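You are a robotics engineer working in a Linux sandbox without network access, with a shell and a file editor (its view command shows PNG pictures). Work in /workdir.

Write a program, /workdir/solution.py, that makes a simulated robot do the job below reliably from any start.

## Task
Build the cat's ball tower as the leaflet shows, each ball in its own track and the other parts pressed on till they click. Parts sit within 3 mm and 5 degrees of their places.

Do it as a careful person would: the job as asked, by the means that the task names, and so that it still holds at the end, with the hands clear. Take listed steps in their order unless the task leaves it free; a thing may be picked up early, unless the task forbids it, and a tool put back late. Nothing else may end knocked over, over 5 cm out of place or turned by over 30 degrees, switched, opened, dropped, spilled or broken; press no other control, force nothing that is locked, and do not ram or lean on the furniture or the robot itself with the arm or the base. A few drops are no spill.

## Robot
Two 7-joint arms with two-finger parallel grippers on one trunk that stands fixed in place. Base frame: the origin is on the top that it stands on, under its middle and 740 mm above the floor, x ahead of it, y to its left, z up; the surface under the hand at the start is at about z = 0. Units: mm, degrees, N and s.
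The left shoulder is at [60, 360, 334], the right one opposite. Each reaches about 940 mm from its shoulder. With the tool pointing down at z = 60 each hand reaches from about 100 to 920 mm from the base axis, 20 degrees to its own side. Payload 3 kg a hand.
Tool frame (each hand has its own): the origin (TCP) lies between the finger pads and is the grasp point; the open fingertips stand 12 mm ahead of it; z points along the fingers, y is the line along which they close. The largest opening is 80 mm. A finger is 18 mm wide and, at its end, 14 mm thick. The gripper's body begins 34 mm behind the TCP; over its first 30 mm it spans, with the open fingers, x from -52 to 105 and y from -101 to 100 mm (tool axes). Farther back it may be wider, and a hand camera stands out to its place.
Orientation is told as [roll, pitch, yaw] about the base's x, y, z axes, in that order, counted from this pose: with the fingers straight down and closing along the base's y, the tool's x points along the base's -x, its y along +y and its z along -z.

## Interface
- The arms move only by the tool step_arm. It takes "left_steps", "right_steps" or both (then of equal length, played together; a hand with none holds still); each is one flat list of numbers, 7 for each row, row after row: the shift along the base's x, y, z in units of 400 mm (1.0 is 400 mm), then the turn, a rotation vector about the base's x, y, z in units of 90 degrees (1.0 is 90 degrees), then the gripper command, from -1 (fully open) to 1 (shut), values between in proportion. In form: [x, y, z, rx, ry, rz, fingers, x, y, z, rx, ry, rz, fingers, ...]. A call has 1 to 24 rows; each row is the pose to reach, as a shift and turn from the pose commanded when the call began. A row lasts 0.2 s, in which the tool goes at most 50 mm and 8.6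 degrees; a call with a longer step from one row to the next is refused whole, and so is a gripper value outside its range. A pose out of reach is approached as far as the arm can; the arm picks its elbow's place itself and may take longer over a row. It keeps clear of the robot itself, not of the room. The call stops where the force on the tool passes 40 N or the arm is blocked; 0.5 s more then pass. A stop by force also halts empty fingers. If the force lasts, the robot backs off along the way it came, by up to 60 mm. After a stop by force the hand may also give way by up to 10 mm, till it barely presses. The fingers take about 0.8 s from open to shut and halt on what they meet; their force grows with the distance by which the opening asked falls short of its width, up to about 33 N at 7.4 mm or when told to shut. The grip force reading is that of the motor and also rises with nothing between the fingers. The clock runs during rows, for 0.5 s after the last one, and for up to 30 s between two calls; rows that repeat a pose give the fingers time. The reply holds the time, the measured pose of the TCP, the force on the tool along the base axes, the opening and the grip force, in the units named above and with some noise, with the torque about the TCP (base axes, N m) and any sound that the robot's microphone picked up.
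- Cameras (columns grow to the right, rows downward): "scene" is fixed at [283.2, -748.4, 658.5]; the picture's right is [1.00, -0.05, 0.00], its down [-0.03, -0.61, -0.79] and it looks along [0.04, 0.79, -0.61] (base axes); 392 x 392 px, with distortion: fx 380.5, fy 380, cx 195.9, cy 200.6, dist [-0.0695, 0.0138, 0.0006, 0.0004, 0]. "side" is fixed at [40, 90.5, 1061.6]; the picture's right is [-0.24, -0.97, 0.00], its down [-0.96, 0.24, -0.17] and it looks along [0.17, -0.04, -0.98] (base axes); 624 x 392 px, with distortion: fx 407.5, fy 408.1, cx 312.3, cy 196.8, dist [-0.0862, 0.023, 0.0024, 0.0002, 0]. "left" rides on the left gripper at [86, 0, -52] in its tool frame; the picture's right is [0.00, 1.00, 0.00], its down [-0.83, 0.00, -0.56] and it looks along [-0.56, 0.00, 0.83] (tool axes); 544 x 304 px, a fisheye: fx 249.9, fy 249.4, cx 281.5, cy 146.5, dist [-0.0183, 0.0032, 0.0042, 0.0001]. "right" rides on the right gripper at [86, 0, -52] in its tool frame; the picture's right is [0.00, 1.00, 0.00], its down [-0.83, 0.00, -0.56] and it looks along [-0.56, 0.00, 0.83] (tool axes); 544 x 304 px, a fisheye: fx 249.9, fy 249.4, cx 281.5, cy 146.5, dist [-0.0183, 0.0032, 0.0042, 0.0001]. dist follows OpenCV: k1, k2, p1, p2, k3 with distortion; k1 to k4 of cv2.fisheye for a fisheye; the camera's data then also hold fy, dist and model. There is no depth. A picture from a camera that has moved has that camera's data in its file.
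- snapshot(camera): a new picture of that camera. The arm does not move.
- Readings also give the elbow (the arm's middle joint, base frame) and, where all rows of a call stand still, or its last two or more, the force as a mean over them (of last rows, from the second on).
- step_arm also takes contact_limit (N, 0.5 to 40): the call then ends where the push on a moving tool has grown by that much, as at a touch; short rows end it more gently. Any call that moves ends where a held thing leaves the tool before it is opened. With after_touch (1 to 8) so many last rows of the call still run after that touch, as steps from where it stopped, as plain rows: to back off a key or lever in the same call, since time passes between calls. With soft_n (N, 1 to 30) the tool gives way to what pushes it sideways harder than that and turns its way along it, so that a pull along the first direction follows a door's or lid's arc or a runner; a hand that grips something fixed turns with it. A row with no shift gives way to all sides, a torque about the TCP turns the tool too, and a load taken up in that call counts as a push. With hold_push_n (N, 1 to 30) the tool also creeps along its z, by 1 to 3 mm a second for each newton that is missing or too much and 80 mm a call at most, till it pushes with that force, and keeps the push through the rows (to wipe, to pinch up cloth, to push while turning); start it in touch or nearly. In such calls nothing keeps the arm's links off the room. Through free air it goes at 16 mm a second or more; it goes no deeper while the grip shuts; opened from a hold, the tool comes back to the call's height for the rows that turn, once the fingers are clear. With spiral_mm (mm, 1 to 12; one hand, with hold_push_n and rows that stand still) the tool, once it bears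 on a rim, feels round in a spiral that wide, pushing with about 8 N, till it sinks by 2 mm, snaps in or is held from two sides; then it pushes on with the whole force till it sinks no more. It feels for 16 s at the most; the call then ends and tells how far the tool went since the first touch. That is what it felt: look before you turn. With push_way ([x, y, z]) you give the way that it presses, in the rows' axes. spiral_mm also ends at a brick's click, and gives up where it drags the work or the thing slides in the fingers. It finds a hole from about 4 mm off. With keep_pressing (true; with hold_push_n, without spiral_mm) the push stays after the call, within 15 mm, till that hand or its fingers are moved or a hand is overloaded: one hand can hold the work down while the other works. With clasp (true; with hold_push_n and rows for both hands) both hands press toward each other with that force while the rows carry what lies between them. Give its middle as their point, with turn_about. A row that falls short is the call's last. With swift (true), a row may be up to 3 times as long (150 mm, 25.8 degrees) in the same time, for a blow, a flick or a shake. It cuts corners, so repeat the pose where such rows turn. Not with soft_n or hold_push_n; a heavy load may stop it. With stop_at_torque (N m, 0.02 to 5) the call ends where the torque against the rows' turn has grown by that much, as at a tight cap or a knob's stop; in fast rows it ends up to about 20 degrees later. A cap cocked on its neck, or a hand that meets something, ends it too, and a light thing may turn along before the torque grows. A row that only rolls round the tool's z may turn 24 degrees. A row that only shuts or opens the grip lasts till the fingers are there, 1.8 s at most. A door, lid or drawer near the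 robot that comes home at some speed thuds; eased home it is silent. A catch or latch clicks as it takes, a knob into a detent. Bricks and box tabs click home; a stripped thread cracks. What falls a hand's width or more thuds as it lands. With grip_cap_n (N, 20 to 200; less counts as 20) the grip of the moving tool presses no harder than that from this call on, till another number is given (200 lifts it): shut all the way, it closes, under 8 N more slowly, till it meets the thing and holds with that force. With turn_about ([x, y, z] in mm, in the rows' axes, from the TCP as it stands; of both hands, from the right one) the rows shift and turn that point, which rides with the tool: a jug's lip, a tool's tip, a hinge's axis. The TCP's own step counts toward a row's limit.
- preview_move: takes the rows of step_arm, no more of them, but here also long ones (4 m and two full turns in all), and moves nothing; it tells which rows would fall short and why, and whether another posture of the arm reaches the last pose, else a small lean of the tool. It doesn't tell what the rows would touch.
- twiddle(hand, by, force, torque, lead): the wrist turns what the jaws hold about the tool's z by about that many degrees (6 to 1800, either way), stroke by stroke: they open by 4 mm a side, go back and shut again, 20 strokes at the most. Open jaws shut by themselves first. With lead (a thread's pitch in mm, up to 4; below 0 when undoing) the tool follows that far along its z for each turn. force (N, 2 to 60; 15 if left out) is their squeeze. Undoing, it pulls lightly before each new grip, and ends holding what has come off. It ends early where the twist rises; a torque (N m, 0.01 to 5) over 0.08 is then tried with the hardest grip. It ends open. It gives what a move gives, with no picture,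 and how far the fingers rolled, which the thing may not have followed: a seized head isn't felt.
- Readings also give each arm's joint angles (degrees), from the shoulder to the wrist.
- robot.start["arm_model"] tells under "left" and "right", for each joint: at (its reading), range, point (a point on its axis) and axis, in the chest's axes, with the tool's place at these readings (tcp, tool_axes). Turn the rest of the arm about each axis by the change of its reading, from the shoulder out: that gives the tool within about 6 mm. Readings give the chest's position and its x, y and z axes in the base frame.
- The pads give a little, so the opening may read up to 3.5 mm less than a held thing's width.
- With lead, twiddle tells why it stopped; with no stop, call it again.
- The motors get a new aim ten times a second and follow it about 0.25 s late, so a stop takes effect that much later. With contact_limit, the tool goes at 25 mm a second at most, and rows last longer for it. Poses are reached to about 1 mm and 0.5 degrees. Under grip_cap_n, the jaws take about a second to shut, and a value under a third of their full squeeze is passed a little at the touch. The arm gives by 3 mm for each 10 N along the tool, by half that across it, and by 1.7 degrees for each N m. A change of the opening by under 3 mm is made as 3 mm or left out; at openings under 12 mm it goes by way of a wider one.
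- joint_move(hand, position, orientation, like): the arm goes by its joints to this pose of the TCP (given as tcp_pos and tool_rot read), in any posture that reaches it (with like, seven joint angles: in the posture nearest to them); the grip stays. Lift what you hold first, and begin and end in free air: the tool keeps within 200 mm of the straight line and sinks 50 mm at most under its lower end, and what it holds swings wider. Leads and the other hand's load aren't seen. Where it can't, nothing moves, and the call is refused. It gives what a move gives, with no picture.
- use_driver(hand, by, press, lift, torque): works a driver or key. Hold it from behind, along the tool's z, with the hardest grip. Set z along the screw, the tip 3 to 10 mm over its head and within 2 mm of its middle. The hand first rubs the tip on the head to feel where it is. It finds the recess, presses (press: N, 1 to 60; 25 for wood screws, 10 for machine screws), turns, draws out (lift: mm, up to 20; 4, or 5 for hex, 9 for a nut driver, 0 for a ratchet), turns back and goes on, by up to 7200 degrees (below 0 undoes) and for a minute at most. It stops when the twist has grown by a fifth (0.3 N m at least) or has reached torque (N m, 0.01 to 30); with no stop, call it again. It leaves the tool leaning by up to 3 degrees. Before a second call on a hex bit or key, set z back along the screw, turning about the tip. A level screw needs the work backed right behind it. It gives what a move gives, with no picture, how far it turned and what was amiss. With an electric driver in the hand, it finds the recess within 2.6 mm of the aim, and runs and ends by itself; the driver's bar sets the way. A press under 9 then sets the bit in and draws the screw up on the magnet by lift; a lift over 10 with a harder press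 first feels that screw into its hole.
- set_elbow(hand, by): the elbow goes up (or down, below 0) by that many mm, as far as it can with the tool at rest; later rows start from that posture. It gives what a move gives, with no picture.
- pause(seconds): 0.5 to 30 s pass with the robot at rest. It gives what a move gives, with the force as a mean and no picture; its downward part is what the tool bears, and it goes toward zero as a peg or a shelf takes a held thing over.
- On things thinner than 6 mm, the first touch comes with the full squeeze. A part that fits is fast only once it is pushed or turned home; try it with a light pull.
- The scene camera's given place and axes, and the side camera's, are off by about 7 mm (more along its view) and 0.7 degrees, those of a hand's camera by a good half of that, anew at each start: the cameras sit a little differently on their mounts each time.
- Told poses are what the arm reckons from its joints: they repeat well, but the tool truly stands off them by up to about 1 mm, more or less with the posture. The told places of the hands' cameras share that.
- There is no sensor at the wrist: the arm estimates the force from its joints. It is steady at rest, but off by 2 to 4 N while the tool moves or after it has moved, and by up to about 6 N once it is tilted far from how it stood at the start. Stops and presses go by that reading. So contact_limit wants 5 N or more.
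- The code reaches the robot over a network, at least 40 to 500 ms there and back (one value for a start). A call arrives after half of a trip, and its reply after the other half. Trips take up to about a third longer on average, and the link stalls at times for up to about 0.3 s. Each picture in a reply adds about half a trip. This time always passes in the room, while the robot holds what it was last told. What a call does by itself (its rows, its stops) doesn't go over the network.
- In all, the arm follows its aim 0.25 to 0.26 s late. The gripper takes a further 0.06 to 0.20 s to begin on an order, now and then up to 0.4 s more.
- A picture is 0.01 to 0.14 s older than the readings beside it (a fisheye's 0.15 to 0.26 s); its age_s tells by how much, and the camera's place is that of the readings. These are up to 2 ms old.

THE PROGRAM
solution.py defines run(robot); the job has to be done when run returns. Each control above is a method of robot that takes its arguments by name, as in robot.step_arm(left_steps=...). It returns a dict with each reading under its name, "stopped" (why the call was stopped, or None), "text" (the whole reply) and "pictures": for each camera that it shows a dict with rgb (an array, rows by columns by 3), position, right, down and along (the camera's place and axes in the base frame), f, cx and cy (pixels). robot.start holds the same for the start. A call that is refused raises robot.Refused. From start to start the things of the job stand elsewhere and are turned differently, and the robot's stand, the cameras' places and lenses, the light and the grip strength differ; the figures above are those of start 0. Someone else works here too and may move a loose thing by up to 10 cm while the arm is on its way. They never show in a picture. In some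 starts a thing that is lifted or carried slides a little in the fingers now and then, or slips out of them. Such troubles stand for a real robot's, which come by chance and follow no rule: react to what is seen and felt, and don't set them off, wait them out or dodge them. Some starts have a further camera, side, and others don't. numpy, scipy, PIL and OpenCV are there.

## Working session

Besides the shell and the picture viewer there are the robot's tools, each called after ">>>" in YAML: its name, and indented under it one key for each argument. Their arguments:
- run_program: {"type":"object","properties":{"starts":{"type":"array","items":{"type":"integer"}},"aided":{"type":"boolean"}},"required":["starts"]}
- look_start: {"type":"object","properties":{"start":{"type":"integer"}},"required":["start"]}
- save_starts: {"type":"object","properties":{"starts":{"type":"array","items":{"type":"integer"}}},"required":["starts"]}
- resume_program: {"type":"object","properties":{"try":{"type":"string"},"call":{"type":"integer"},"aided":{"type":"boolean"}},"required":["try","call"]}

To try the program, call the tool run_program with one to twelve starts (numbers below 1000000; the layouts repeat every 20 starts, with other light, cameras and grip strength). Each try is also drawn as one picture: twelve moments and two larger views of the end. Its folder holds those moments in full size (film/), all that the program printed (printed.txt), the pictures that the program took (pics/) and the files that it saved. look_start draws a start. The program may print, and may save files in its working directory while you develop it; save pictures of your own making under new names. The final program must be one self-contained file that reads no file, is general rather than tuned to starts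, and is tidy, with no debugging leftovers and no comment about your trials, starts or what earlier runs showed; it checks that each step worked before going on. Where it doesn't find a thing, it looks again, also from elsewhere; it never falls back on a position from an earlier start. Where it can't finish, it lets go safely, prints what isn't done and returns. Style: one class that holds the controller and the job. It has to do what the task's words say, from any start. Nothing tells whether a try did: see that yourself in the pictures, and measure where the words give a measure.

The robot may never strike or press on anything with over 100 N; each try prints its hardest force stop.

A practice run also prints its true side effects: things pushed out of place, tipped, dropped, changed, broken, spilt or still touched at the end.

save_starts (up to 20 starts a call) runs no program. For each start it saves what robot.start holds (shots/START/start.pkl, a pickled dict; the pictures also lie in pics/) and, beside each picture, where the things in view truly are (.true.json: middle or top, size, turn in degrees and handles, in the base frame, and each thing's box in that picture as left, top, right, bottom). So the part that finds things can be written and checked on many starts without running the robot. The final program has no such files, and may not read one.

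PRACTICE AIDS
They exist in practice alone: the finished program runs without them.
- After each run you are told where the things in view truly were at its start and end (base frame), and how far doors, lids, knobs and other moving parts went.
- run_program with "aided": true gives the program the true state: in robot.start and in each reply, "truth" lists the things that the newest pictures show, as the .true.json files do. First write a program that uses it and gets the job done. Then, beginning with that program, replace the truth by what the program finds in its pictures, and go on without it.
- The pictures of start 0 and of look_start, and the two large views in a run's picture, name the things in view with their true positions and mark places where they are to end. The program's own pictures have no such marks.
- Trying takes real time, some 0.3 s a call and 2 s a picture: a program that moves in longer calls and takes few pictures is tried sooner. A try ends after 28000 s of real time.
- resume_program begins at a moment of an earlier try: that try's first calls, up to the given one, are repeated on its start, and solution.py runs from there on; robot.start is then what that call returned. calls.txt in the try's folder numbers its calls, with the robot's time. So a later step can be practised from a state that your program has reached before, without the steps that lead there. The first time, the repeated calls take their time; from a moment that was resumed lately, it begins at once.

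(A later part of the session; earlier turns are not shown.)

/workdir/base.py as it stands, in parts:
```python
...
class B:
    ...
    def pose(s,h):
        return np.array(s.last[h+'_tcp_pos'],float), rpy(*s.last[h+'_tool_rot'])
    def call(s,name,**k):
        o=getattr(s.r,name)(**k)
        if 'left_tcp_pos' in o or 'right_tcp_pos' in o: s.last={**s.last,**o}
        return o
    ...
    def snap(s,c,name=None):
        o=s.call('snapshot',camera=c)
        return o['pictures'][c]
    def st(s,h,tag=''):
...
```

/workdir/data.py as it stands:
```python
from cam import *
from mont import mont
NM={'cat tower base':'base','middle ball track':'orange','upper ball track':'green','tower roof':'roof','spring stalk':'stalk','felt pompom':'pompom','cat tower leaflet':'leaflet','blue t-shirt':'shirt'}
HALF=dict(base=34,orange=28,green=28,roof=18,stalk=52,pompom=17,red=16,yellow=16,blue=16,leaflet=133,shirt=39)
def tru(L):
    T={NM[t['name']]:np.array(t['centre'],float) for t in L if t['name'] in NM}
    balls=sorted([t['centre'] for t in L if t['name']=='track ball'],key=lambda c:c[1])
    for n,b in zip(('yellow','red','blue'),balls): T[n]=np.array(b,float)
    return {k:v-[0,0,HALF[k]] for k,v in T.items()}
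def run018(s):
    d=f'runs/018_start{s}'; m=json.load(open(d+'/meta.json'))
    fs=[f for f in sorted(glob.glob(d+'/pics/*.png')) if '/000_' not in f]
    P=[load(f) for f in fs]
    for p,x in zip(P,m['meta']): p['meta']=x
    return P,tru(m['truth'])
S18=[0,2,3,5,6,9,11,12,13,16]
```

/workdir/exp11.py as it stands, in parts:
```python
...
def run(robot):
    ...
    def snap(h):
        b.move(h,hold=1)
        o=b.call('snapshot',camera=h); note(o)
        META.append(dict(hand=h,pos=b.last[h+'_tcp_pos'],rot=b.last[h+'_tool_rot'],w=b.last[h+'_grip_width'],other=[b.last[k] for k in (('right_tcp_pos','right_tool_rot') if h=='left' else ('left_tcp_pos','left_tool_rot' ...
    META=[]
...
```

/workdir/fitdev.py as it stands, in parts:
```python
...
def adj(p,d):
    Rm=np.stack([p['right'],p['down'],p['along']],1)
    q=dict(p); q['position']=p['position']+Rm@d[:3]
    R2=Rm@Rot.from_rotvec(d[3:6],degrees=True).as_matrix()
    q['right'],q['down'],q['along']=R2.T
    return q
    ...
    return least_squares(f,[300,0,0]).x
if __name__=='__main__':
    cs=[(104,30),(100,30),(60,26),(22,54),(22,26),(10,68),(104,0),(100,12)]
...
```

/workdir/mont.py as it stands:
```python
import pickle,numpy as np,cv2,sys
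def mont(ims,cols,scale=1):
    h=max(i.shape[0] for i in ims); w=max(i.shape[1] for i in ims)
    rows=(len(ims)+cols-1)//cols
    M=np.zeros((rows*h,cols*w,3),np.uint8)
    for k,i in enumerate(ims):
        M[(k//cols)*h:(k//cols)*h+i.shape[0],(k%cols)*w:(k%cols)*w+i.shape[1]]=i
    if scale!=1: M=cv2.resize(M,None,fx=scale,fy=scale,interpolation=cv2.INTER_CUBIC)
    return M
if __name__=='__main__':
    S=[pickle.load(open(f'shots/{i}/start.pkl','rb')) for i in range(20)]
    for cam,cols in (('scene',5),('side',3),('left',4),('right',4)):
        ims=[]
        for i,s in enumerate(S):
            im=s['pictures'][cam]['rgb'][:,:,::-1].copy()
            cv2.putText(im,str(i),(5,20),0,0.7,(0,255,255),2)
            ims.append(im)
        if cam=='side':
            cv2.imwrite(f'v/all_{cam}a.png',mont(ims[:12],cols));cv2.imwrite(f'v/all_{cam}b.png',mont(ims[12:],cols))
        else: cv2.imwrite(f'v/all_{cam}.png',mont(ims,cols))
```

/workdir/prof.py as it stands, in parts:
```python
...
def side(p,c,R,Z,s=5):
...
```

View /workdir/v/c.png

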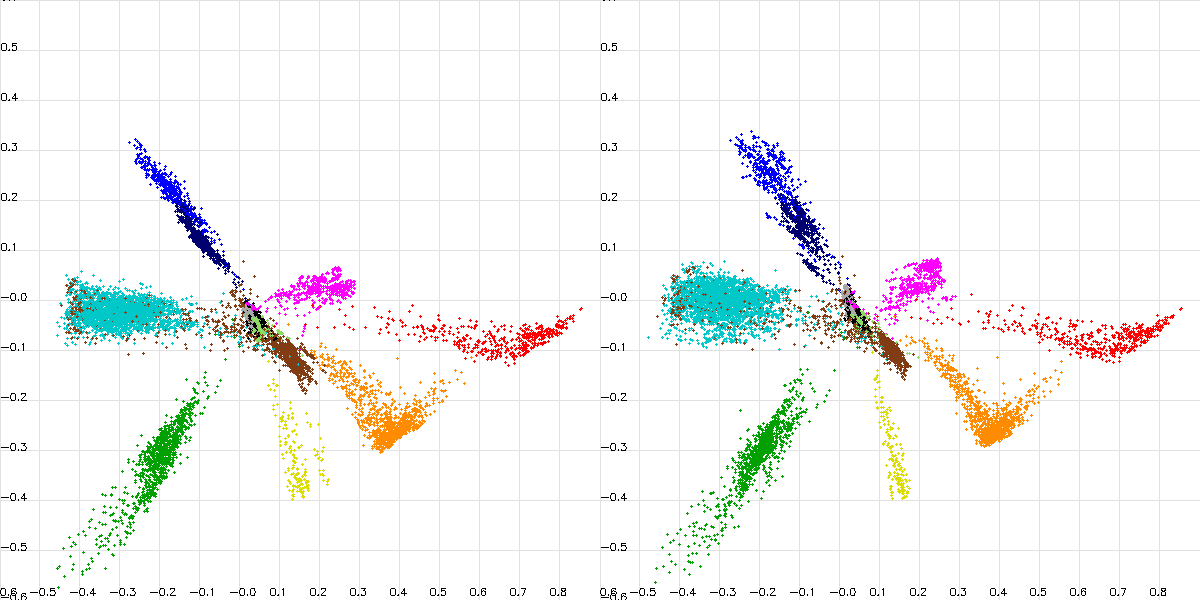

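```bash
cd /workdir && mkdir -p src && cat > src/a_head.py <<'EOF'
"""Builds the cat's ball tower, guided by the two hand cameras.

Units are mm, degrees and N. A hand's pose is [x, y, z, yaw, pitch]; a positive pitch leans the
hand away from its camera's side. A part's place is [x, y, z, tilt about x, tilt about y] of the
middle of its foot.
"""
import cv2
import numpy as np
from scipy.ndimage import map_coordinates
from scipy.optimize import least_squares
from scipy.spatial.transform import Rotation

SIDE = {"left": 1, "right": -1}
OTHER = {"left": "right", "right": "left"}
SHOULDER = np.array([60.0, 360.0])
UP = np.array([0.0, 0.0, 1.0, 0.0, 0.0])

# Each part is a stack of convex turned pieces, each piece a list of (radius, height).
ARC = np.radians(np.linspace(-90, 90, 25))
BALL = [np.c_[16 * np.cos(ARC), 16 + 16 * np.sin(ARC)]]
FELT_ARC = np.radians(np.linspace(-62.7, 90, 22))
SHAPES = {
    "base": [[(104, 12), (104, 30)], [(23, 26), (23, 56)], [(11, 56), (11, 68)]],
    "orange": [[(88, 0), (88, 18)], [(22.5, 14), (22.5, 44)], [(11, 44), (11, 56)]],
    "green": [[(76, 0), (76, 18)], [(22.5, 14), (22.5, 44)], [(11, 44), (11, 56)]],
    "roof": [[(64, 0), (64, 3), (20, 20)], [(20, 20), (20, 36)]],
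    "stalk": [[(9, 12), (9, 40)], [(7, 87), (7, 93)], [(3, 93), (3, 103)], [(4, 40), (4, 87)]],
    "pompom": [np.c_[18 * np.cos(FELT_ARC), 16 + 18 * np.sin(FELT_ARC)]],
    "red": BALL, "yellow": BALL, "blue": BALL,
}
SHAPES = {name: [np.array(piece, float) for piece in pieces] for name, pieces in SHAPES.items()}
# Sections (radius, height) by which a part is first spotted.
SECTIONS = {
    "base": [(104, 24)], "orange": [(88, 12)], "green": [(76, 12)], "roof": [(64, 2)],
    "stalk": [(9, 20), (9, 34), (5, 62), (7, 90)], "pompom": [(18, 16)],
    "red": [(16, 16)], "yellow": [(16, 16)], "blue": [(16, 16)],
}
# Hue and its half width, and the saturations over which a pixel comes to count as the colour.
COLOURS = {
    "base": (180, 30, 0.07, 0.22), "green": (231, 27, 0.08, 0.22), "blue": (129, 27, 0.08, 0.22),
    "pompom": (16, 30, 0.03, 0.11), "red": (-4, 13, 0.25, 0.45), "orange": (-30, 22, 0.20, 0.32),
    "yellow": (-70, 18, 0.12, 0.24),
}
# Boxes (x from, x to, y from, y to, z from, z to) round the hand, in its tool frame.
HAND_BOXES = np.array([
    (-23, 23, -103, 103, -70, -34), (-32, 32, -103, 103, -112, -70), (-52, -25, -19, 19, -85, -45),
    (68, 105, -28, 28, -84, -42), (30, 70, -10, 10, -100, -62), (-50, 50, -95, 95, -160, -112),
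    (-65, 65, -65, 65, -275, -160)], float)


class TowerBuilder:
    """Controller and job."""

EOF
cat > src/c_vision.py <<'EOF'
    # ------------------------------------------------------------------ geometry

    @staticmethod
    def axes(pose):
        """Tool axes (as columns) of a pose."""
        turn = Rotation.from_euler("yz", [pose[4], pose[3]], degrees=True)
        return turn.as_matrix() * [-1, 1, -1]

    @staticmethod
    def tilt(place):
        """Axes (as columns) of a part at a place."""
        return Rotation.from_rotvec([place[3], place[4], 0], degrees=True).as_matrix()

    @staticmethod
    def finger_boxes(opening):
        inner = opening / 2
        boxes = [(-9, 9, inner, inner + 14, -9, 12), (-11, 11, inner + 4, inner + 28, -36, -9)]
        return np.array(boxes + [(a, b, -d, -c, e, f) for a, b, c, d, e, f in boxes], float)

    @staticmethod
    def box_gap(points, boxes):
        """Distance of each point from the nearest box."""
        points = points[..., None, :]
        outside = np.maximum(np.maximum(boxes[:, ::2] - points, points - boxes[:, 1::2]), 0)
        return np.linalg.norm(outside, axis=-1).min(-1)

    @staticmethod
    def piece_gap(points, piece):
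        """Distance of points, given in a part's own frame, from one of its pieces."""
        height = points[..., 2]
        across = np.hypot(points[..., 0], points[..., 1]) - np.interp(height, piece[:, 1], piece[:, 0])
        along = np.maximum(piece[0, 1] - height, height - piece[-1, 1])
        outside = np.hypot(np.maximum(across, 0), np.maximum(along, 0))
        return outside + np.minimum(np.maximum(across, along), 0)

    def part_gap(self, points, name, place):
        local = (points - place[:3]) @ self.tilt(place)
        return np.min([self.piece_gap(local, piece) for piece in SHAPES[name]], axis=0)

    @staticmethod
    def rings(piece, count):
        angle = np.linspace(0, 2 * np.pi, count, endpoint=False)
        return np.concatenate([np.c_[r * np.cos(angle), r * np.sin(angle), np.full(count, z)]
                               for r, z in piece])

    # ------------------------------------------------------------------ pictures

    def look(self, hand):
        """A picture from a hand's camera, with where the hands stood."""
        picture = self.call("snapshot", camera=hand)["pictures"][hand]
        hands = []
        for each in SIDE:
            boxes = self.finger_boxes(self.reading(each, "grip_width"))
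            if each != hand:
                boxes = np.vstack([boxes, HAND_BOXES])
            hands.append((self.reading(each, "tcp_pos"), self.measured_axes(each), boxes))
        return self.make_view(hand, picture, hands)

    @staticmethod
    def make_view(hand, picture, hands):
        rgb = cv2.GaussianBlur(np.asarray(picture["rgb"], np.float32), (0, 0), 0.6)
        total = rgb.sum(2) + 10
        chroma = ((rgb[..., 0] - rgb[..., 1]) / total - 0.03) + 1j * ((rgb[..., 2] - rgb[..., 1]) / total + 0.03)
        return {"hand": hand, "rgb": rgb, "chroma": chroma, "fields": {}, "hands": hands,
                "position": np.array(picture["position"], float),
                "axes": np.array([picture["right"], picture["down"], picture["along"]], float),
                "focal": np.array([picture["f"], picture["fy"]]), "dist": np.array(picture["dist"], float),
                "centre": np.array([picture["cx"], picture["cy"]])}

    def eye(self, view):
        """Where the camera truly stood."""
        return view["position"] + self.mount[view["hand"]][:3] @ view["axes"]

    def project(self, view, points, mount=None):
        """Pixel coordinates of points in the base frame."""
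        mount = self.mount[view["hand"]] if mount is None else mount
        local = (points - view["position"]) @ view["axes"].T - mount[:3]
        local = local @ Rotation.from_rotvec(mount[3:], degrees=True).as_matrix()
        off_axis = np.maximum(np.hypot(local[..., 0], local[..., 1]), 1e-9)
        angle = np.arctan2(off_axis, local[..., 2])
        bent = angle * np.polyval(np.r_[view["dist"][::-1], 1], np.minimum(angle, 1.4) ** 2)
        return view["centre"] + view["focal"] * local[..., :2] * (bent / off_axis)[..., None]

    @staticmethod
    def in_frame(view, pixels, margin=2):
        height, width = view["rgb"].shape[:2]
        inside = (pixels >= margin) & (pixels <= np.array([width, height]) - 1 - margin)
        return inside.all(-1) & (np.linalg.norm((pixels - view["centre"]) / view["focal"], axis=-1) < 1.04)

    @staticmethod
    def sample(image, pixels):
        where = [pixels[..., 1], pixels[..., 0]]
        if image.ndim == 2:
            return map_coordinates(image, where, order=1, mode="nearest")
        return np.stack([map_coordinates(image[..., k], where, order=1, mode="nearest") for k in range(3)], -1)

    @staticmethod
    def field(view, name):
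        """An image that is higher by about 1 on the part than around it."""
        if name not in view["fields"]:
            rgb, saturation = view["rgb"], np.abs(view["chroma"])
            if name == "roof":
                field = 3.5 * np.log(rgb.min(2) + 25)
            elif name == "stalk":
                field = -2 * np.log(rgb.max(2) + 15) - 5 * np.clip(saturation - 0.04, 0, 0.3)
            else:
                hue, width, low, high = COLOURS[name]
                off_hue = np.abs(np.angle(view["chroma"] * np.exp(-1j * np.radians(hue)), deg=True))
                field = np.clip((saturation - low) / (high - low), 0, 1) * np.clip(3 - 2.5 * off_hue / width, 0, 1)
            view["fields"][name] = field.astype(np.float32)
        return view["fields"][name]

    def unhidden(self, view, points, scene):
        """Which points the camera sees past the hands and the parts in the scene."""
        eye = self.eye(view)
        reach = np.linalg.norm(points - eye, axis=1)
        steps = np.minimum(np.arange(4, reach.max(), 3.0), reach[:, None] - 25)
        rays = points[:, None] + (steps / reach[:, None])[..., None] * (eye - points)[:, None]
        seen = np.ones(len(points), bool)
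        for position, axes, boxes in view["hands"]:
            seen &= self.box_gap((rays - position) @ axes, boxes).min(1) > 2
        for name, place in scene.items():
            seen &= self.part_gap(rays, name, place).min(1) > 1
        return seen

    def outline(self, view, name, place, scene):
        """Points on the part's silhouette, in its own frame, with their pixels and outward normals."""
        eye = (self.eye(view) - place[:3]) @ self.tilt(place)
        found = []
        for piece in SHAPES[name][:3]:
            cloud = self.rings(piece, 120 if len(piece) < 5 else 48)
            ahead = cloud.mean(0) - eye
            frame = np.linalg.svd(ahead[None])[2]
            local = (cloud - eye) @ frame.T
            flat = local[:, 1:] / np.abs(local[:, :1])
            order = cv2.convexHull(flat.astype(np.float32), returnPoints=False).ravel()
            loop = cloud[np.r_[order, order[0]]]
            pixels = self.project(view, place[:3] + loop @ self.tilt(place).T)
            run = np.r_[0, np.cumsum(np.linalg.norm(np.diff(pixels, axis=0), axis=1))]
            at = np.linspace(0, run[-1], int(np.clip(run[-1] / 1.5, 16, 160)), endpoint=False)
            points = np.stack([np.interp(at, run, loop[:, k]) for k in range(3)], 1)
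            pixels = self.project(view, place[:3] + points @ self.tilt(place).T)
            normals = (np.roll(pixels, -1, 0) - np.roll(pixels, 1, 0))[:, ::-1] * [1, -1]
            normals /= np.linalg.norm(normals, axis=1, keepdims=True) + 1e-9
            normals *= np.sign(np.sum(normals * (pixels - pixels.mean(0))))
            sight = (points - eye) / np.linalg.norm(points - eye, axis=1, keepdims=True)
            line = points[:, None] + np.arange(-130, 130, 2.0)[:, None] * sight[:, None]
            free = self.in_frame(view, pixels, 4)
            for other in SHAPES[name]:
                if other is not piece:
                    free &= self.piece_gap(line, other).min(1) > 0.8
            found.append(np.c_[points, pixels, normals][free])
        found = np.concatenate(found)
        if len(found):
            rest = {other: at for other, at in scene.items() if other != name}
            found = found[self.unhidden(view, place[:3] + found[:, :3] @ self.tilt(place).T, rest)]
        return found[:, :3], found[:, 3:5], found[:, 5:]

    def edges(self, view, name, place, scene, reach):
        """The part's border in the picture, sought within reach pixels of its outline."""
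        points, pixels, normals = self.outline(view, name, place, scene)
        steps = np.arange(-reach - 3, reach + 3.1, 0.5)
        track = pixels[:, None] + steps[:, None] * normals[:, None]
        level = self.sample(self.field(view, name), track)
        drop = (level[:, 2:-10] + level[:, 4:-8] - level[:, 8:-4] - level[:, 10:-2]) / 2
        best = np.argmax(np.minimum(drop, 1.2) * (1 - 0.3 * (steps[6:-6] / reach) ** 2) + 0.05 * drop, axis=1)
        rows = np.arange(len(points))
        near = track[rows[:, None], best[:, None] + np.arange(1, 12)]
        colour = self.sample(view["rgb"], near)
        good = drop[rows, best] > 0.35
        if name not in COLOURS:
            good &= self.sample(np.abs(view["chroma"]), near[:, 1]) < 0.11
        change = colour[:, 1] - colour[:, -2]
        if name in COLOURS:
            shade = colour[:, 1] + colour[:, -2]
            shade /= np.linalg.norm(shade, axis=1, keepdims=True) + 1e-9
            change -= 0.7 * shade * np.sum(change * shade, axis=1, keepdims=True)
        slope = np.maximum(-np.diff(np.sum(colour * change[:, None], axis=2), axis=1), 0) ** 2
        shift = steps[best + 6] + slope @ np.arange(-2.25, 2.3, 0.5) / (slope.sum(1) + 1e-9)
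        return points[good], (pixels + shift[:, None] * normals)[good], normals[good], len(points)

    def fit(self, views, guesses, slack, reaches=(8, 4, 2, 2), calibrate=False):
        """Fits parts to their borders in the views.

        slack holds each part's prior spread per coordinate. Returns the places and, for each part, the
        least share of its visible outline that lies on its border in any view that shows it."""
        names = list(guesses)
        pairs = [(v, k) for v in range(len(views)) for k in range(len(names))]
        spread = np.concatenate([slack[name] for name in names] + [
            np.full(3 * len(views), 0.4), np.full(len(pairs), 0.3), [3, 3, 4, 0.4, 0.4, 0.4] if calibrate else []])
        cuts = np.cumsum([5 * len(names), 3 * len(views), len(pairs)])
        start = np.array([guesses[name] for name in names], float)

        def unpack(state):
            moves, shifts, swells, mount = np.split(state * spread, cuts)
            return start + moves.reshape(-1, 5), shifts.reshape(-1, 3), swells, mount if calibrate else None

        def misses(state, borders):
            places, shifts, swells, mount = unpack(state)
            for (v, k), swell, (points, pixels, normals, _) in zip(pairs, swells, borders):
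                world = places[k, :3] + shifts[v] + points @ self.tilt(places[k]).T
                yield np.sum((self.project(views[v], world, mount) - pixels) * normals, axis=1) + swell

        def residuals(state, borders, scale):
            robust = [np.sign(miss) * scale * np.sqrt(np.log1p((miss / scale) ** 2)) * 4 * np.sqrt(30 / (len(miss) + 30))
                      for miss in misses(state, borders)]
            return np.concatenate(robust + [state])

        state = np.zeros(len(spread))
        for reach in reaches:
            places, _, _, mount = unpack(state)
            if calibrate and state.any():
                self.mount[views[0]["hand"]] = mount
            scene = {**self.at, **dict(zip(names, places))}
            borders = [self.edges(views[v], names[k], places[k], scene, reach) for v, k in pairs]
            state = least_squares(residuals, state, args=(borders, reach / 4), max_nfev=12).x
        places, _, _, mount = unpack(state)
        if calibrate:
            self.mount[views[0]["hand"]] = mount
        shares = {name: [] for name in names}
        for (_, k), miss, border in zip(pairs, misses(state, borders), borders):
            if border[3] >= 12:
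                shares[names[k]].append(np.sum(np.abs(miss) < 1) / border[3])
        return dict(zip(names, places)), {name: min(share, default=0) for name, share in shares.items()}

    def plan_view(self, view, height):
        """Pixels of the table's grid at a height, and which of its cells the picture shows."""
        if "clear" not in view:
            clear = np.ones(view["rgb"].shape[:2], np.uint8)
            for position, axes, boxes in view["hands"]:
                for box in boxes:
                    corners = np.stack(np.meshgrid(box[:2], box[2:4], box[4:]), -1).reshape(-1, 3) @ axes.T + position
                    if ((corners - view["position"]) @ view["axes"][2]).min() > 5:
                        cv2.fillConvexPoly(clear, cv2.convexHull(self.project(view, corners).astype(np.int32)), 0)
            view["clear"] = cv2.erode(clear, np.ones((7, 7), np.uint8)).astype(np.float32)
        pixels = self.project(view, np.dstack([self.grid, np.full(self.grid.shape[:2], height)]))
        return pixels, self.in_frame(view, pixels) & (self.sample(view["clear"], pixels) > 0.5)

    def spots(self, view, name, foot, count=4):
        """The likeliest places of a standing part whose foot is at the given height."""
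        responses = []
        for radius, height in SECTIONS[name]:
            pixels, shown = self.plan_view(view, foot + height)
            level = self.sample(self.field(view, name), pixels) * shown
            span = np.arange(-int((radius + 12) / CELL), int((radius + 12) / CELL) + 1) * CELL
            distance = np.hypot(*np.meshgrid(span, span))
            means, enough = [], shown | True
            for zone in ((distance <= radius - 1) & (distance > radius - 22), (distance > radius + 2) & (distance <= radius + 11)):
                kernel = zone.astype(np.float32) / zone.sum()
                weight = cv2.filter2D(shown.astype(np.float32), -1, kernel, borderType=cv2.BORDER_CONSTANT)
                means.append(cv2.filter2D(level, -1, kernel, borderType=cv2.BORDER_CONSTANT) / np.maximum(weight, 0.01))
                enough &= weight > 0.55
            responses.append(np.minimum(means[0] - means[1], 1.5) * enough)
        score = (np.mean(responses, axis=0) + np.min(responses, axis=0)) / 2
        score[self.leaflet_gap(np.dstack([self.grid, np.zeros(score.shape)])) < 5] = 0
        peaks = (score >= cv2.dilate(score, np.ones((9, 9), np.uint8))) & (score > 0.25)
        order = np.argsort(-score[peaks])[:count]
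        return [np.r_[xy, foot, 0, 0] for xy in self.grid[peaks][order]]
EOF
cat >> src/a_head.py <<'EOF'
EOF
sed -i 's/^UP = .*/&\nCELL = 3.0/' src/a_head.py
cat > vt.py <<'EOF'
from data import *
import time
src=open('src/a_head.py').read()+open('src/c_vision.py').read()
ns={}; exec(compile(src,'core','exec'),ns); globals().update({k:v for k,v in ns.items() if not k.startswith('__')})
def rpy(r): return Rotation.from_euler('xyz',r,degrees=True).as_matrix()*[-1,1,-1]
class V(TowerBuilder):
    def __init__(s):
        s.mount={h:np.zeros(6) for h in SIDE}; s.at={}
        s.grid=np.dstack(np.meshgrid(np.arange(110,720,CELL),np.arange(-630,630,CELL),indexing='ij'))
        s.lx=1e4
    def leaflet_gap(s,p): return s.lx-p[...,0]
    def mv(s,p):
        m=p['meta']
        return s.make_view(m['hand'],p,[(np.array(m['pos']),rpy(m['rot']),s.finger_boxes(m['w'])),(np.array(m['other'][0]),rpy(m['other'][1]),np.vstack([s.finger_boxes(80),HAND_BOXES]))])
    def draw(s,v,places,z=3,pad=25,reach=2):
        im=cv2.resize(np.clip(v['rgb'][:,:,::-1]*(110/np.median(v['rgb'].max(2))),0,255).astype(np.uint8),None,fx=z,fy=z,interpolation=cv2.INTER_CUBIC); al=[]
        sc={**s.at,**places}
        for n,pl in places.items():
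            _,px,_=s.outline(v,n,pl,sc); e=s.edges(v,n,pl,sc,reach)[1]; al.append(px)
            for u in px: cv2.circle(im,tuple(((u+0.5)*z-0.5).round().astype(int)),1,(255,0,255),-1)
            for u in e: cv2.circle(im,tuple(((u+0.5)*z-0.5).round().astype(int)),1,(0,255,255),-1)
        al=np.concatenate(al)*z
        if len(al)==0: return im[:50,:50]
        x0,y0=np.maximum(al.min(0)-pad,0).astype(int); x1,y1=(al.max(0)+pad).astype(int)
        return cv2.rotate(im[y0:y1,x0:x1],cv2.ROTATE_180)
np.set_printoptions(precision=2,suppress=True,linewidth=150)
IDX=dict(left=(0,2,3),right=(1,6,7))
def calib(b,W,T,pr=False):
    for h,ii in IDX.items():
        g=b.spots(W[ii[0]],'base',0)[0]
        pl,sh=b.fit([W[i] for i in ii],{'base':g},{'base':[30,30,0.3,0.05,0.05]},reaches=(14,8,4,2,2),calibrate=True)
        if pr: print(h,b.mount[h],'err',pl['base'][:3]-T['base'],'%.2f'%sh['base'])
        b.base=getattr(b,'base',{}); b.base[h]=pl['base']
if __name__=='__main__':
    for s in S18:
        P,T=run018(s); b=V(); W=[b.mv(p) for p in P]; t=time.time()
        calib(b,W,T,True)
        if s==6: cv2.imwrite('v/a.png',mont([b.draw(W[i],{'base':b.base['left']},2) for i in (2,3)]+[b.draw(W[0],{'base':b.base['left']},5)],3))
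    print(time.time()-t)
EOF
python3 vt.py
```

```text
left [ -1.67   2.4  -10.49  -0.2    0.78  -0.05] err [ 0.    0.55 -0.07] 0.95
right [ 6.16  6.76 -9.46 -0.13 -0.63  0.34] err [ 0.58  0.45 -0.11] 0.97
left [ -1.65   5.44 -14.16   0.28   0.38  -0.28] err [ 0.13  0.13 -0.15] 0.98
right [-2.95  9.55 -4.48  0.06 -0.42 -0.05] err [-0.21  0.56 -0.19] 1.00
left [ -1.76   5.24 -21.82   0.23   0.51  -0.67] err [ 0.76  0.61 -0.19] 0.99
right [  6.39   4.62 -11.29   0.49  -0.57  -0.18] err [ 0.65  0.56 -0.18] 1.00
left [ 0.07  2.63 -6.59 -0.37  0.39 -0.13] err [-0.22 -0.15 -0.07] 0.99
right [ -2.25   1.89 -10.16   0.19  -0.63  -0.24] err [ 0.62  0.79 -0.08] 0.98
left [ -3.46  -1.27 -13.68   0.67   0.51  -0.36] err [ 0.93 -1.07 -0.11] 1.00
right [ 1.92  3.44 -9.37  0.16 -0.24 -0.05] err [ 0.52 -0.42 -0.08] 0.99
left [ 1.89 -1.45 -7.32 -0.14  0.56  0.25] err [-1.24 -0.16 -0.11] 0.98
right [ 6.96  2.44 -9.92 -0.16 -0.15  0.44] err [-0.39  0.49 -0.13] 1.00
left [-1.17  3.51 -9.2  -0.26  0.84  0.14] err [-0.14  0.86 -0.14] 0.99
right [ 6.08  5.08 -6.52 -0.15  0.06 -0.36] err [ 0.37  1.35 -0.15] 0.99
left [-2.93 -0.46 -6.32  0.58  0.68  0.16] err [ 0.03 -0.09 -0.07] 1.00
right [ 1.47  1.84 -7.53  0.67 -0.41 -0.21] err [-0.17  0.32 -0.08] 0.99
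left [-1.97  1.43 -4.97 -0.12  0.63 -0.18] err [ 0.06  0.24 -0.1 ] 0.99
right [ 1.38  3.67 -5.01  0.46 -0.43 -0.19] err [-0.22  1.37 -0.16] 1.00
left [ 0.68  1.92 -6.72 -0.05  0.64 -0.61] err [-0.54  0.07 -0.08] 0.95
right [-1.9   3.5  -4.39  0.16  0.1   0.35] err [-0.94  0.21 -0.1 ] 0.99
1.0417733192443848
```

View /workdir/v/a.png

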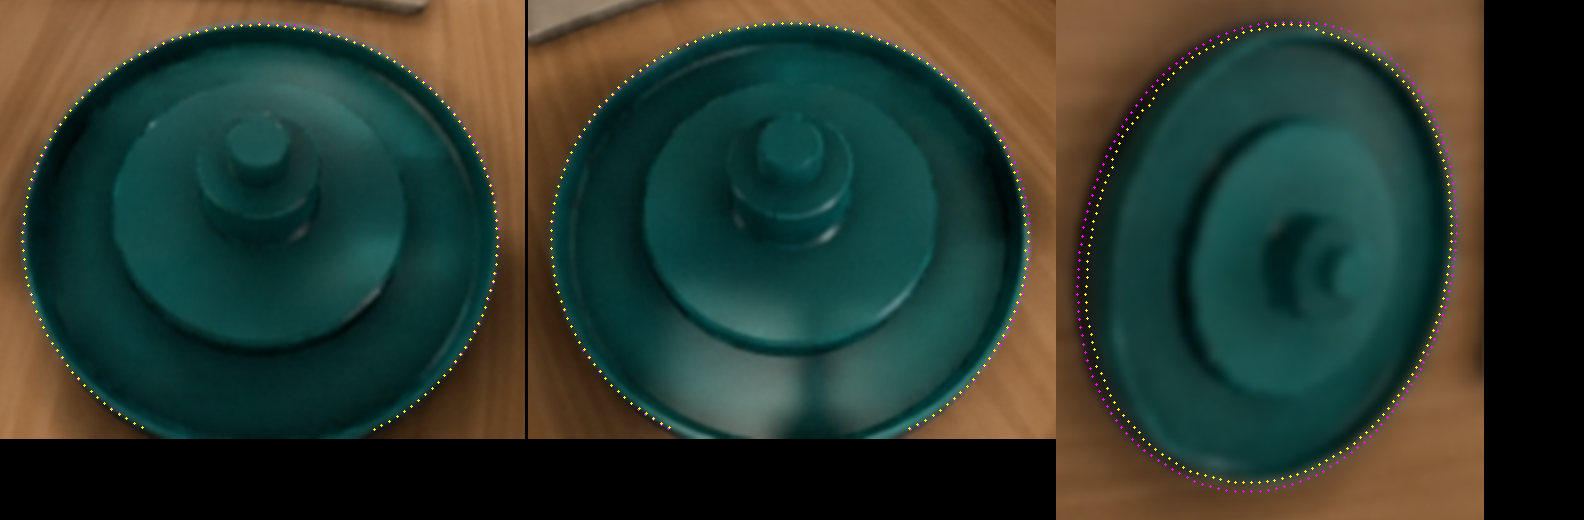

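```bash
cd /workdir && cat > bundle.py <<'EOF'
from vt import *
from scipy.sparse import lil_matrix
import sys
USE={'base':(0,1,2,3,6,7),'orange':(0,5),'green':(1,9,8),'roof':(1,10,11),'red':(0,4),'blue':(0,4),'yellow':(0,),'pompom':(1,8)}
GEO={'base':[101,12,101,29],'orange':[88,0,88,18],'green':[76,0,76,18],'roof':[64,0,64,3],'red':[16],'blue':[16],'yellow':[16],'pompom':[18]}
def setgeo():
    for n,g in GEO.items():
        if len(g)==4: SHAPES[n][0][:2]=np.reshape(g,(2,2))
        else:
            A=FELT_ARC if n=='pompom' else ARC
            SHAPES[n]=[np.c_[g[0]*np.cos(A),16+g[0]*np.sin(A)]]
D=[]
setgeo()
for s in S18:
    P,T=run018(s); b=V(); W=[b.mv(p) for p in P]; calib(b,W,T); D.append((b,W,T))
    b.at={n:np.r_[T[n],0,0] for n in list(USE)+['stalk']}
for it in range(3):
    obs=[]; x0=[]; sig=[]; ix={}
    def par(k,v,sg):
        if k not in ix: ix[k]=slice(len(x0),len(x0)+len(v)); x0.extend(v); sig.extend(np.broadcast_to(sg,len(v)))
        return ix[k]
    for si,(b,W,T) in enumerate(D):
        for n,ii in USE.items():
            for i in ii:
                v=W[i]; pts,px,nr,tot=b.edges(v,n,b.at[n],b.at,(5,3,2)[it])
                g=GEO[n]
                if len(g)==4:
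                    lo=np.abs(pts[:,2]-g[1])<0.01; hi=np.abs(pts[:,2]-g[3])<0.01; k=(lo|hi)&(np.hypot(pts[:,0],pts[:,1])>50)
                    pts,px,nr,hi=pts[k],px[k],nr[k],hi[k]
                else: hi=None
                if len(pts)<10: continue
                obs.append((b,v,n,pts,px,nr,hi,par(('g',n),g,5),par(('m',si,v['hand']),[0]*6,[3,3,4,.4,.4,.4]),par(('p',si,n),T[n][:2],0.6),par(('v',si,i),[0]*3,0.4),par(('s',si,i,n),[0],0.15),par(('sw',n),[0],1),T[n][2]))
    x0=np.array(x0,float); sig=np.array(sig,float)
    def res(u):
        x=x0+u*sig; out=[]
        for b,v,n,pts,px,nr,hi,g,m,p,vv,s1,s2,z in obs:
            g=x[g]
            if hi is None: q=(pts-[0,0,16])*g[0]/GEO[n][0]+[0,0,16]
            else:
                r=np.where(hi,g[2],g[0]); q=np.c_[pts[:,:2]*(r/np.hypot(pts[:,0],pts[:,1]))[:,None],np.where(hi,g[3],g[1])]
            e=np.sum((b.project(v,q+np.r_[x[p],z]+x[vv],x[m])-px)*nr,1)+x[s1]+x[s2]
            out.append(np.sign(e)*.5*np.sqrt(np.log1p((e/.5)**2))*4*np.sqrt(30/(len(e)+30)))
        return np.concatenate(out+[u])
    N=sum(len(o[3]) for o in obs); J=lil_matrix((N+len(x0),len(x0)),dtype=int); r=0
    for o in obs:
        for sl in o[7:13]: J[r:r+len(o[3]),sl]=1
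        r+=len(o[3])
    for k in range(len(x0)): J[N+k,k]=1
    u=np.zeros(len(x0))
    for si,(b,W,T) in enumerate(D):
        for h in SIDE: sl=ix[('m',si,h)]; u[sl]=b.mount[h]/sig[sl]
    from scipy.optimize._numdiff import approx_derivative,group_columns
    J=J.tocsr(); grp=group_columns(J)
    for k in range(12):
        A=approx_derivative(res,u,method='2-point',sparsity=(J,grp),abs_step=1e-4); H=(A.T@A).toarray(); u-=0.8*np.linalg.solve(H,A.T@res(u))
    x=x0+u*sig; sd=np.sqrt(np.diag(np.linalg.inv(H)))*sig
    print('it',it,'cost',np.sum(res(u)**2),N)
    for n in GEO:
        GEO[n]=list(x[ix[('g',n)]])
        if it==2: print(n,x[ix[('g',n)]],'+-',sd[ix[('g',n)]],'swell',x[ix[('sw',n)]])
    setgeo()
    for si,(b,W,T) in enumerate(D):
        for h in SIDE: b.mount[h]=x[ix[('m',si,h)]]
        for n in USE:
            if ('p',si,n) in ix: b.at[n][:2]=x[ix[('p',si,n)]]
for h in SIDE:
    M=np.array([b.mount[h] for b,_,_ in D]); print(h,M.mean(0),M.std(0))
pickle.dump([(b.mount,b.at) for b,_,_ in D],open('bundle.pkl','wb'))
b,W,T=D[5]
cv2.imwrite('v/a.png',mont([b.draw(W[i],{n:b.at[n]},z) for i,n,z in ((1,'base',5),(5,'orange',2),(8,'green',3),(10,'roof',3),(8,'pompom',7),(10,'stalk',6))],3))
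EOF
time python3 bundle.py
```

```text
it 0 cost 5717.562800534494 23365
it 1 cost 5151.585595994505 23319
it 2 cost 4645.001270290764 23224
base [102.4   14.57  99.99  29.55] +- [0.13 0.27 0.12 0.18] swell [-0.61]
orange [88.53 -1.76 88.77 17.43] +- [0.35 4.97 0.28 0.35] swell [-1.25]
green [75.57 -0.74 75.88 17.5 ] +- [0.13 0.22 0.12 0.2 ] swell [-0.67]
roof [63.75  5.66 63.78  5.68] +- [0.15 0.3  0.17 0.35] swell [0.05]
red [15.64] +- [0.09] swell [-0.33]
blue [15.62] +- [0.1] swell [-0.25]
yellow [15.04] +- [1.56] swell [0.07]
pompom [18.16] +- [0.09] swell [-0.18]
left [ 0.43 -0.08 -1.61 -0.09  0.12 -0.08] [1.5  2.29 4.9  0.33 0.16 0.28]
right [ 0.89  1.9   0.77 -0.    0.06 -0.06] [3.52 2.33 2.37 0.28 0.28 0.28]
real	0m40.721s
user	0m49.475s
sys	0m1.407s
```

View /workdir/v/a.png

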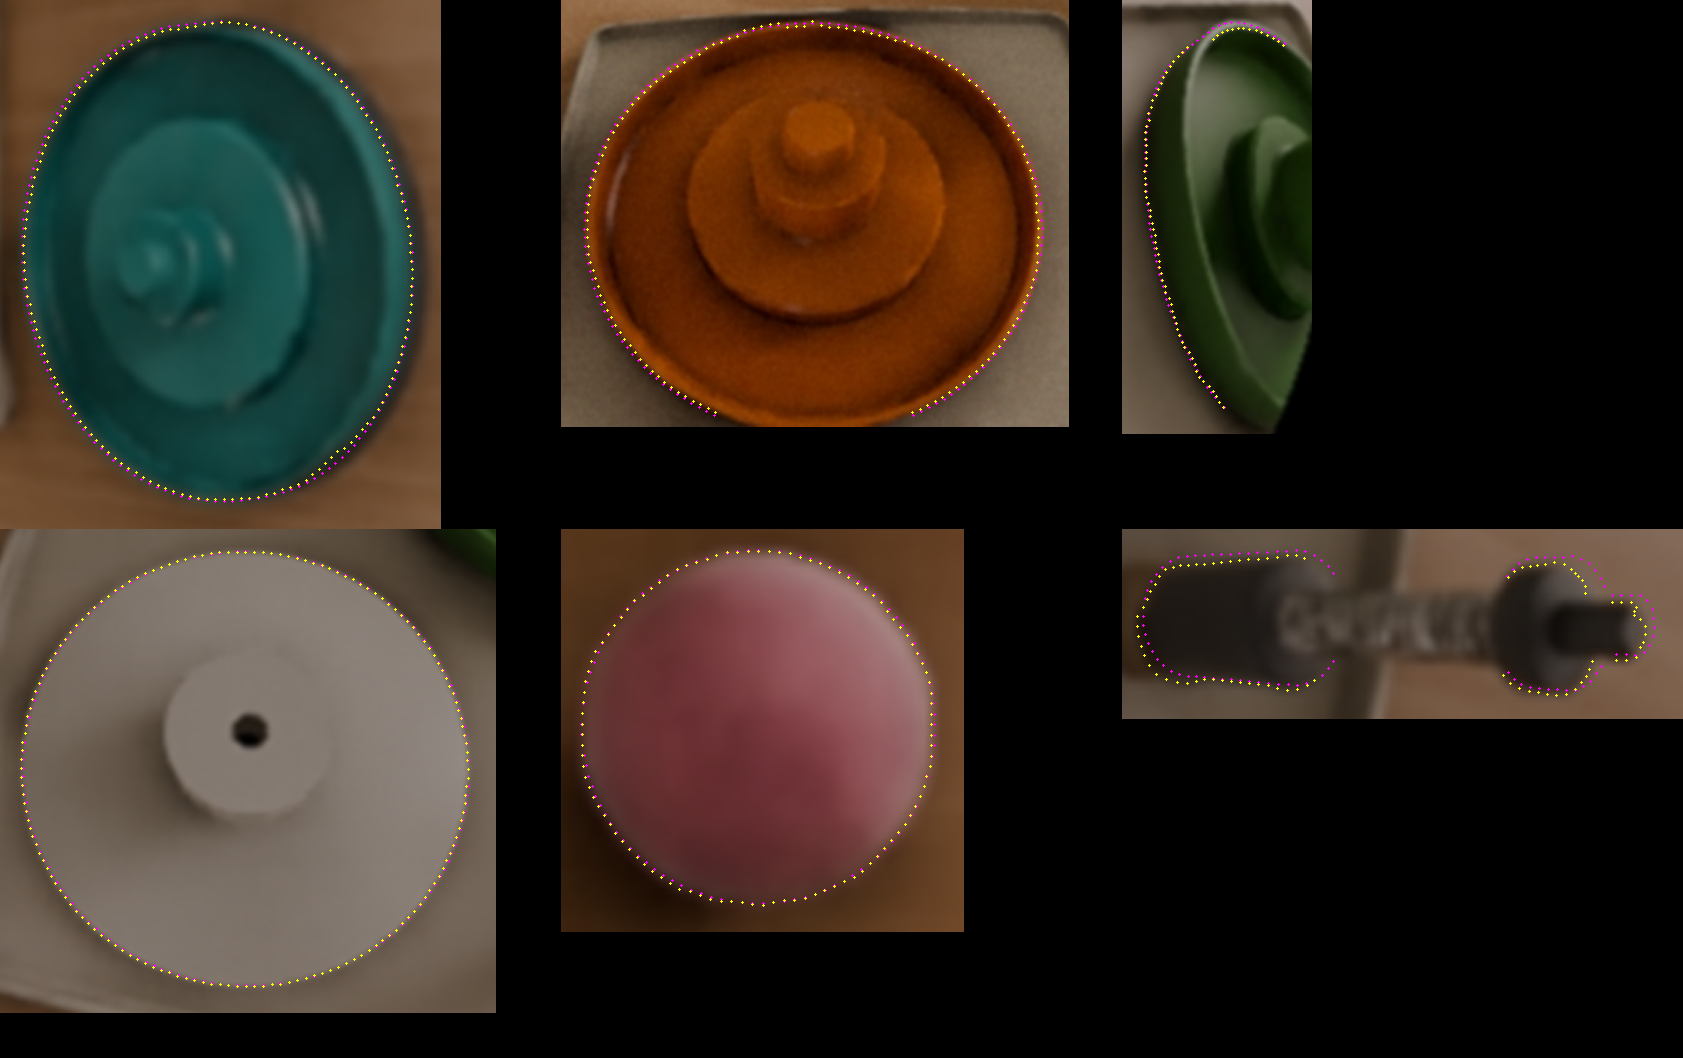

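```bash
cd /workdir && python3 - <<'EOF'
s=open('src/a_head.py').read()
s=s.replace('[[(104, 12), (104, 30)]','[[(100, 12), (100, 29.6)]').replace('(88, 18)]','(88, 17.6)]').replace('(76, 18)]','(76, 17.6)]').replace('[[(64, 0), (64, 3), (20, 20)]','[[(64, 5), (64, 5.8), (20, 20)]').replace('"base": [(104, 24)]','"base": [(100, 24)]').replace('"roof": [(64, 2)]','"roof": [(64, 6)]')
s=s.replace("CELL = 3.0","CELL = 3.0\nimport os; GAM=float(os.environ.get('GAM',1)); SH=float(os.environ.get('SH',0.7))")
open('src/a_head.py','w').write(s)
s=open('src/c_vision.py').read()
s=s.replace('colour = self.sample(view["rgb"], near)','colour = self.sample(view["light"], near)').replace('change -= 0.7 * shade','change -= SH * shade')
s=s.replace('"rgb": rgb, "chroma"','"rgb": rgb, "light": cv2.GaussianBlur((np.asarray(picture["rgb"], np.float32)/100)**GAM*100, (0, 0), 0.6), "chroma"')
open('src/c_vision.py','w').write(s)
s=open('bundle.py').read()
s=s.replace("[101,12,101,29]","[100,12,100,29.6]").replace("[64,0,64,3]","[64,5,64,5.8]").replace("range(3):","range(1,3):").replace("print('it',it","it==2 and print('it',it")
open('bundle.py','w').write(s)
EOF
export OMP_NUM_THREADS=1 OPENBLAS_NUM_THREADS=1
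(GAM=2.2 SH=0.7 python3 bundle.py > /tmp/1.txt; GAM=2.2 SH=0 python3 bundle.py > /tmp/2.txt) & (GAM=1 SH=0 python3 bundle.py > /tmp/3.txt; GAM=1.6 SH=0.7 python3 bundle.py > /tmp/4.txt); wait; tail -n 20 /tmp/[1-4].txt | cut -c1-110
```

```text
==> /tmp/1.txt <==
it 2 cost 5457.521831658867 23358
base [101.8   18.59  99.82  29.79] +- [0.16 0.33 0.12 0.18] swell [-0.04]
orange [87.98  4.03 88.39 17.89] +- [0.35 4.94 0.28 0.35] swell [-0.78]
green [75.31 -0.75 75.64 17.58] +- [0.13 0.22 0.12 0.2 ] swell [-0.11]
roof [63.82  5.74 63.79  5.97] +- [0.15 0.28 5.   5.  ] swell [-0.08]
red [15.96] +- [0.09] swell [-0.06]
blue [15.75] +- [0.1] swell [0.04]
yellow [16.27] +- [1.55] swell [-0.42]
pompom [18.12] +- [0.09] swell [-0.28]
left [ 0.74 -0.66 -1.91 -0.22  0.05 -0.02] [1.52 2.29 4.87 0.33 0.18 0.27]
right [ 0.87  1.65  0.62 -0.05  0.06 -0.06] [3.54 2.34 2.4  0.29 0.28 0.28]

==> /tmp/2.txt <==
it 2 cost 6849.766887086869 23371
base [100.62  18.24  99.79  29.71] +- [0.18 0.41 0.12 0.18] swell [-0.24]
orange [87.17  3.44 87.89 17.9 ] +- [0.38 4.99 0.28 0.35] swell [-0.83]
green [75.25 -1.62 75.38 17.83] +- [0.14 0.23 0.13 0.2 ] swell [-0.21]
roof [63.74  5.69 63.56  5.29] +- [0.15 0.28 1.08 3.95] swell [-0.03]
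red [16.05] +- [0.09] swell [-0.13]
blue [15.68] +- [0.1] swell [0.09]
yellow [16.79] +- [1.55] swell [-0.83]
pompom [18.09] +- [0.09] swell [-0.2]
left [ 0.56 -0.52 -1.72 -0.19  0.09 -0.05] [1.53 2.33 4.9  0.33 0.18 0.27]
right [ 0.82  1.75  0.75 -0.03  0.06 -0.06] [3.5  2.45 2.42 0.26 0.29 0.27]

==> /tmp/3.txt <==
it 2 cost 5953.960669221096 23245
base [101.61  14.08  99.72  29.5 ] +- [0.16 0.35 0.12 0.18] swell [-0.68]
orange [88.89 -0.67 88.43 17.63] +- [0.58 5.   0.28 0.35] swell [-1.38]
green [75.45 -1.64 75.57 17.63] +- [0.14 0.23 0.13 0.2 ] swell [-0.71]
roof [63.67  5.56 63.69  5.83] +- [0.15 0.28 1.39 4.8 ] swell [0.1]
red [15.55] +- [0.09] swell [-0.27]
blue [15.52] +- [0.1] swell [-0.16]
yellow [15.53] +- [1.55] swell [-0.16]
pompom [18.09] +- [0.09] swell [-0.07]
left [ 0.34  0.17 -1.37 -0.05  0.13 -0.08] [1.49 2.29 4.89 0.33 0.17 0.28]
right [ 0.75  2.13  1.01  0.04  0.08 -0.07] [3.49 2.42 2.36 0.25 0.28 0.28]

==> /tmp/4.txt <==
it 2 cost 4973.215363400615 23313
base [101.88  16.37  99.92  29.7 ] +- [0.16 0.32 0.12 0.18] swell [-0.26]
orange [88.28  1.19 88.67 17.65] +- [0.37 4.98 0.28 0.35] swell [-0.96]
green [75.45 -0.68 75.75 17.59] +- [0.13 0.22 0.12 0.2 ] swell [-0.36]
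roof [63.79  5.77 63.75  5.98] +- [0.15 0.28 1.43 4.81] swell [-0.02]
red [15.81] +- [0.09] swell [-0.15]
blue [15.7] +- [0.1] swell [-0.08]
yellow [15.58] +- [1.55] swell [-0.05]
pompom [18.14] +- [0.09] swell [-0.23]
left [ 0.65 -0.46 -1.82 -0.18  0.07 -0.05] [1.52 2.26 4.88 0.33 0.16 0.27]
right [ 0.87  1.74  0.64 -0.03  0.06 -0.06] [3.53 2.35 2.39 0.28 0.28 0.28]
```

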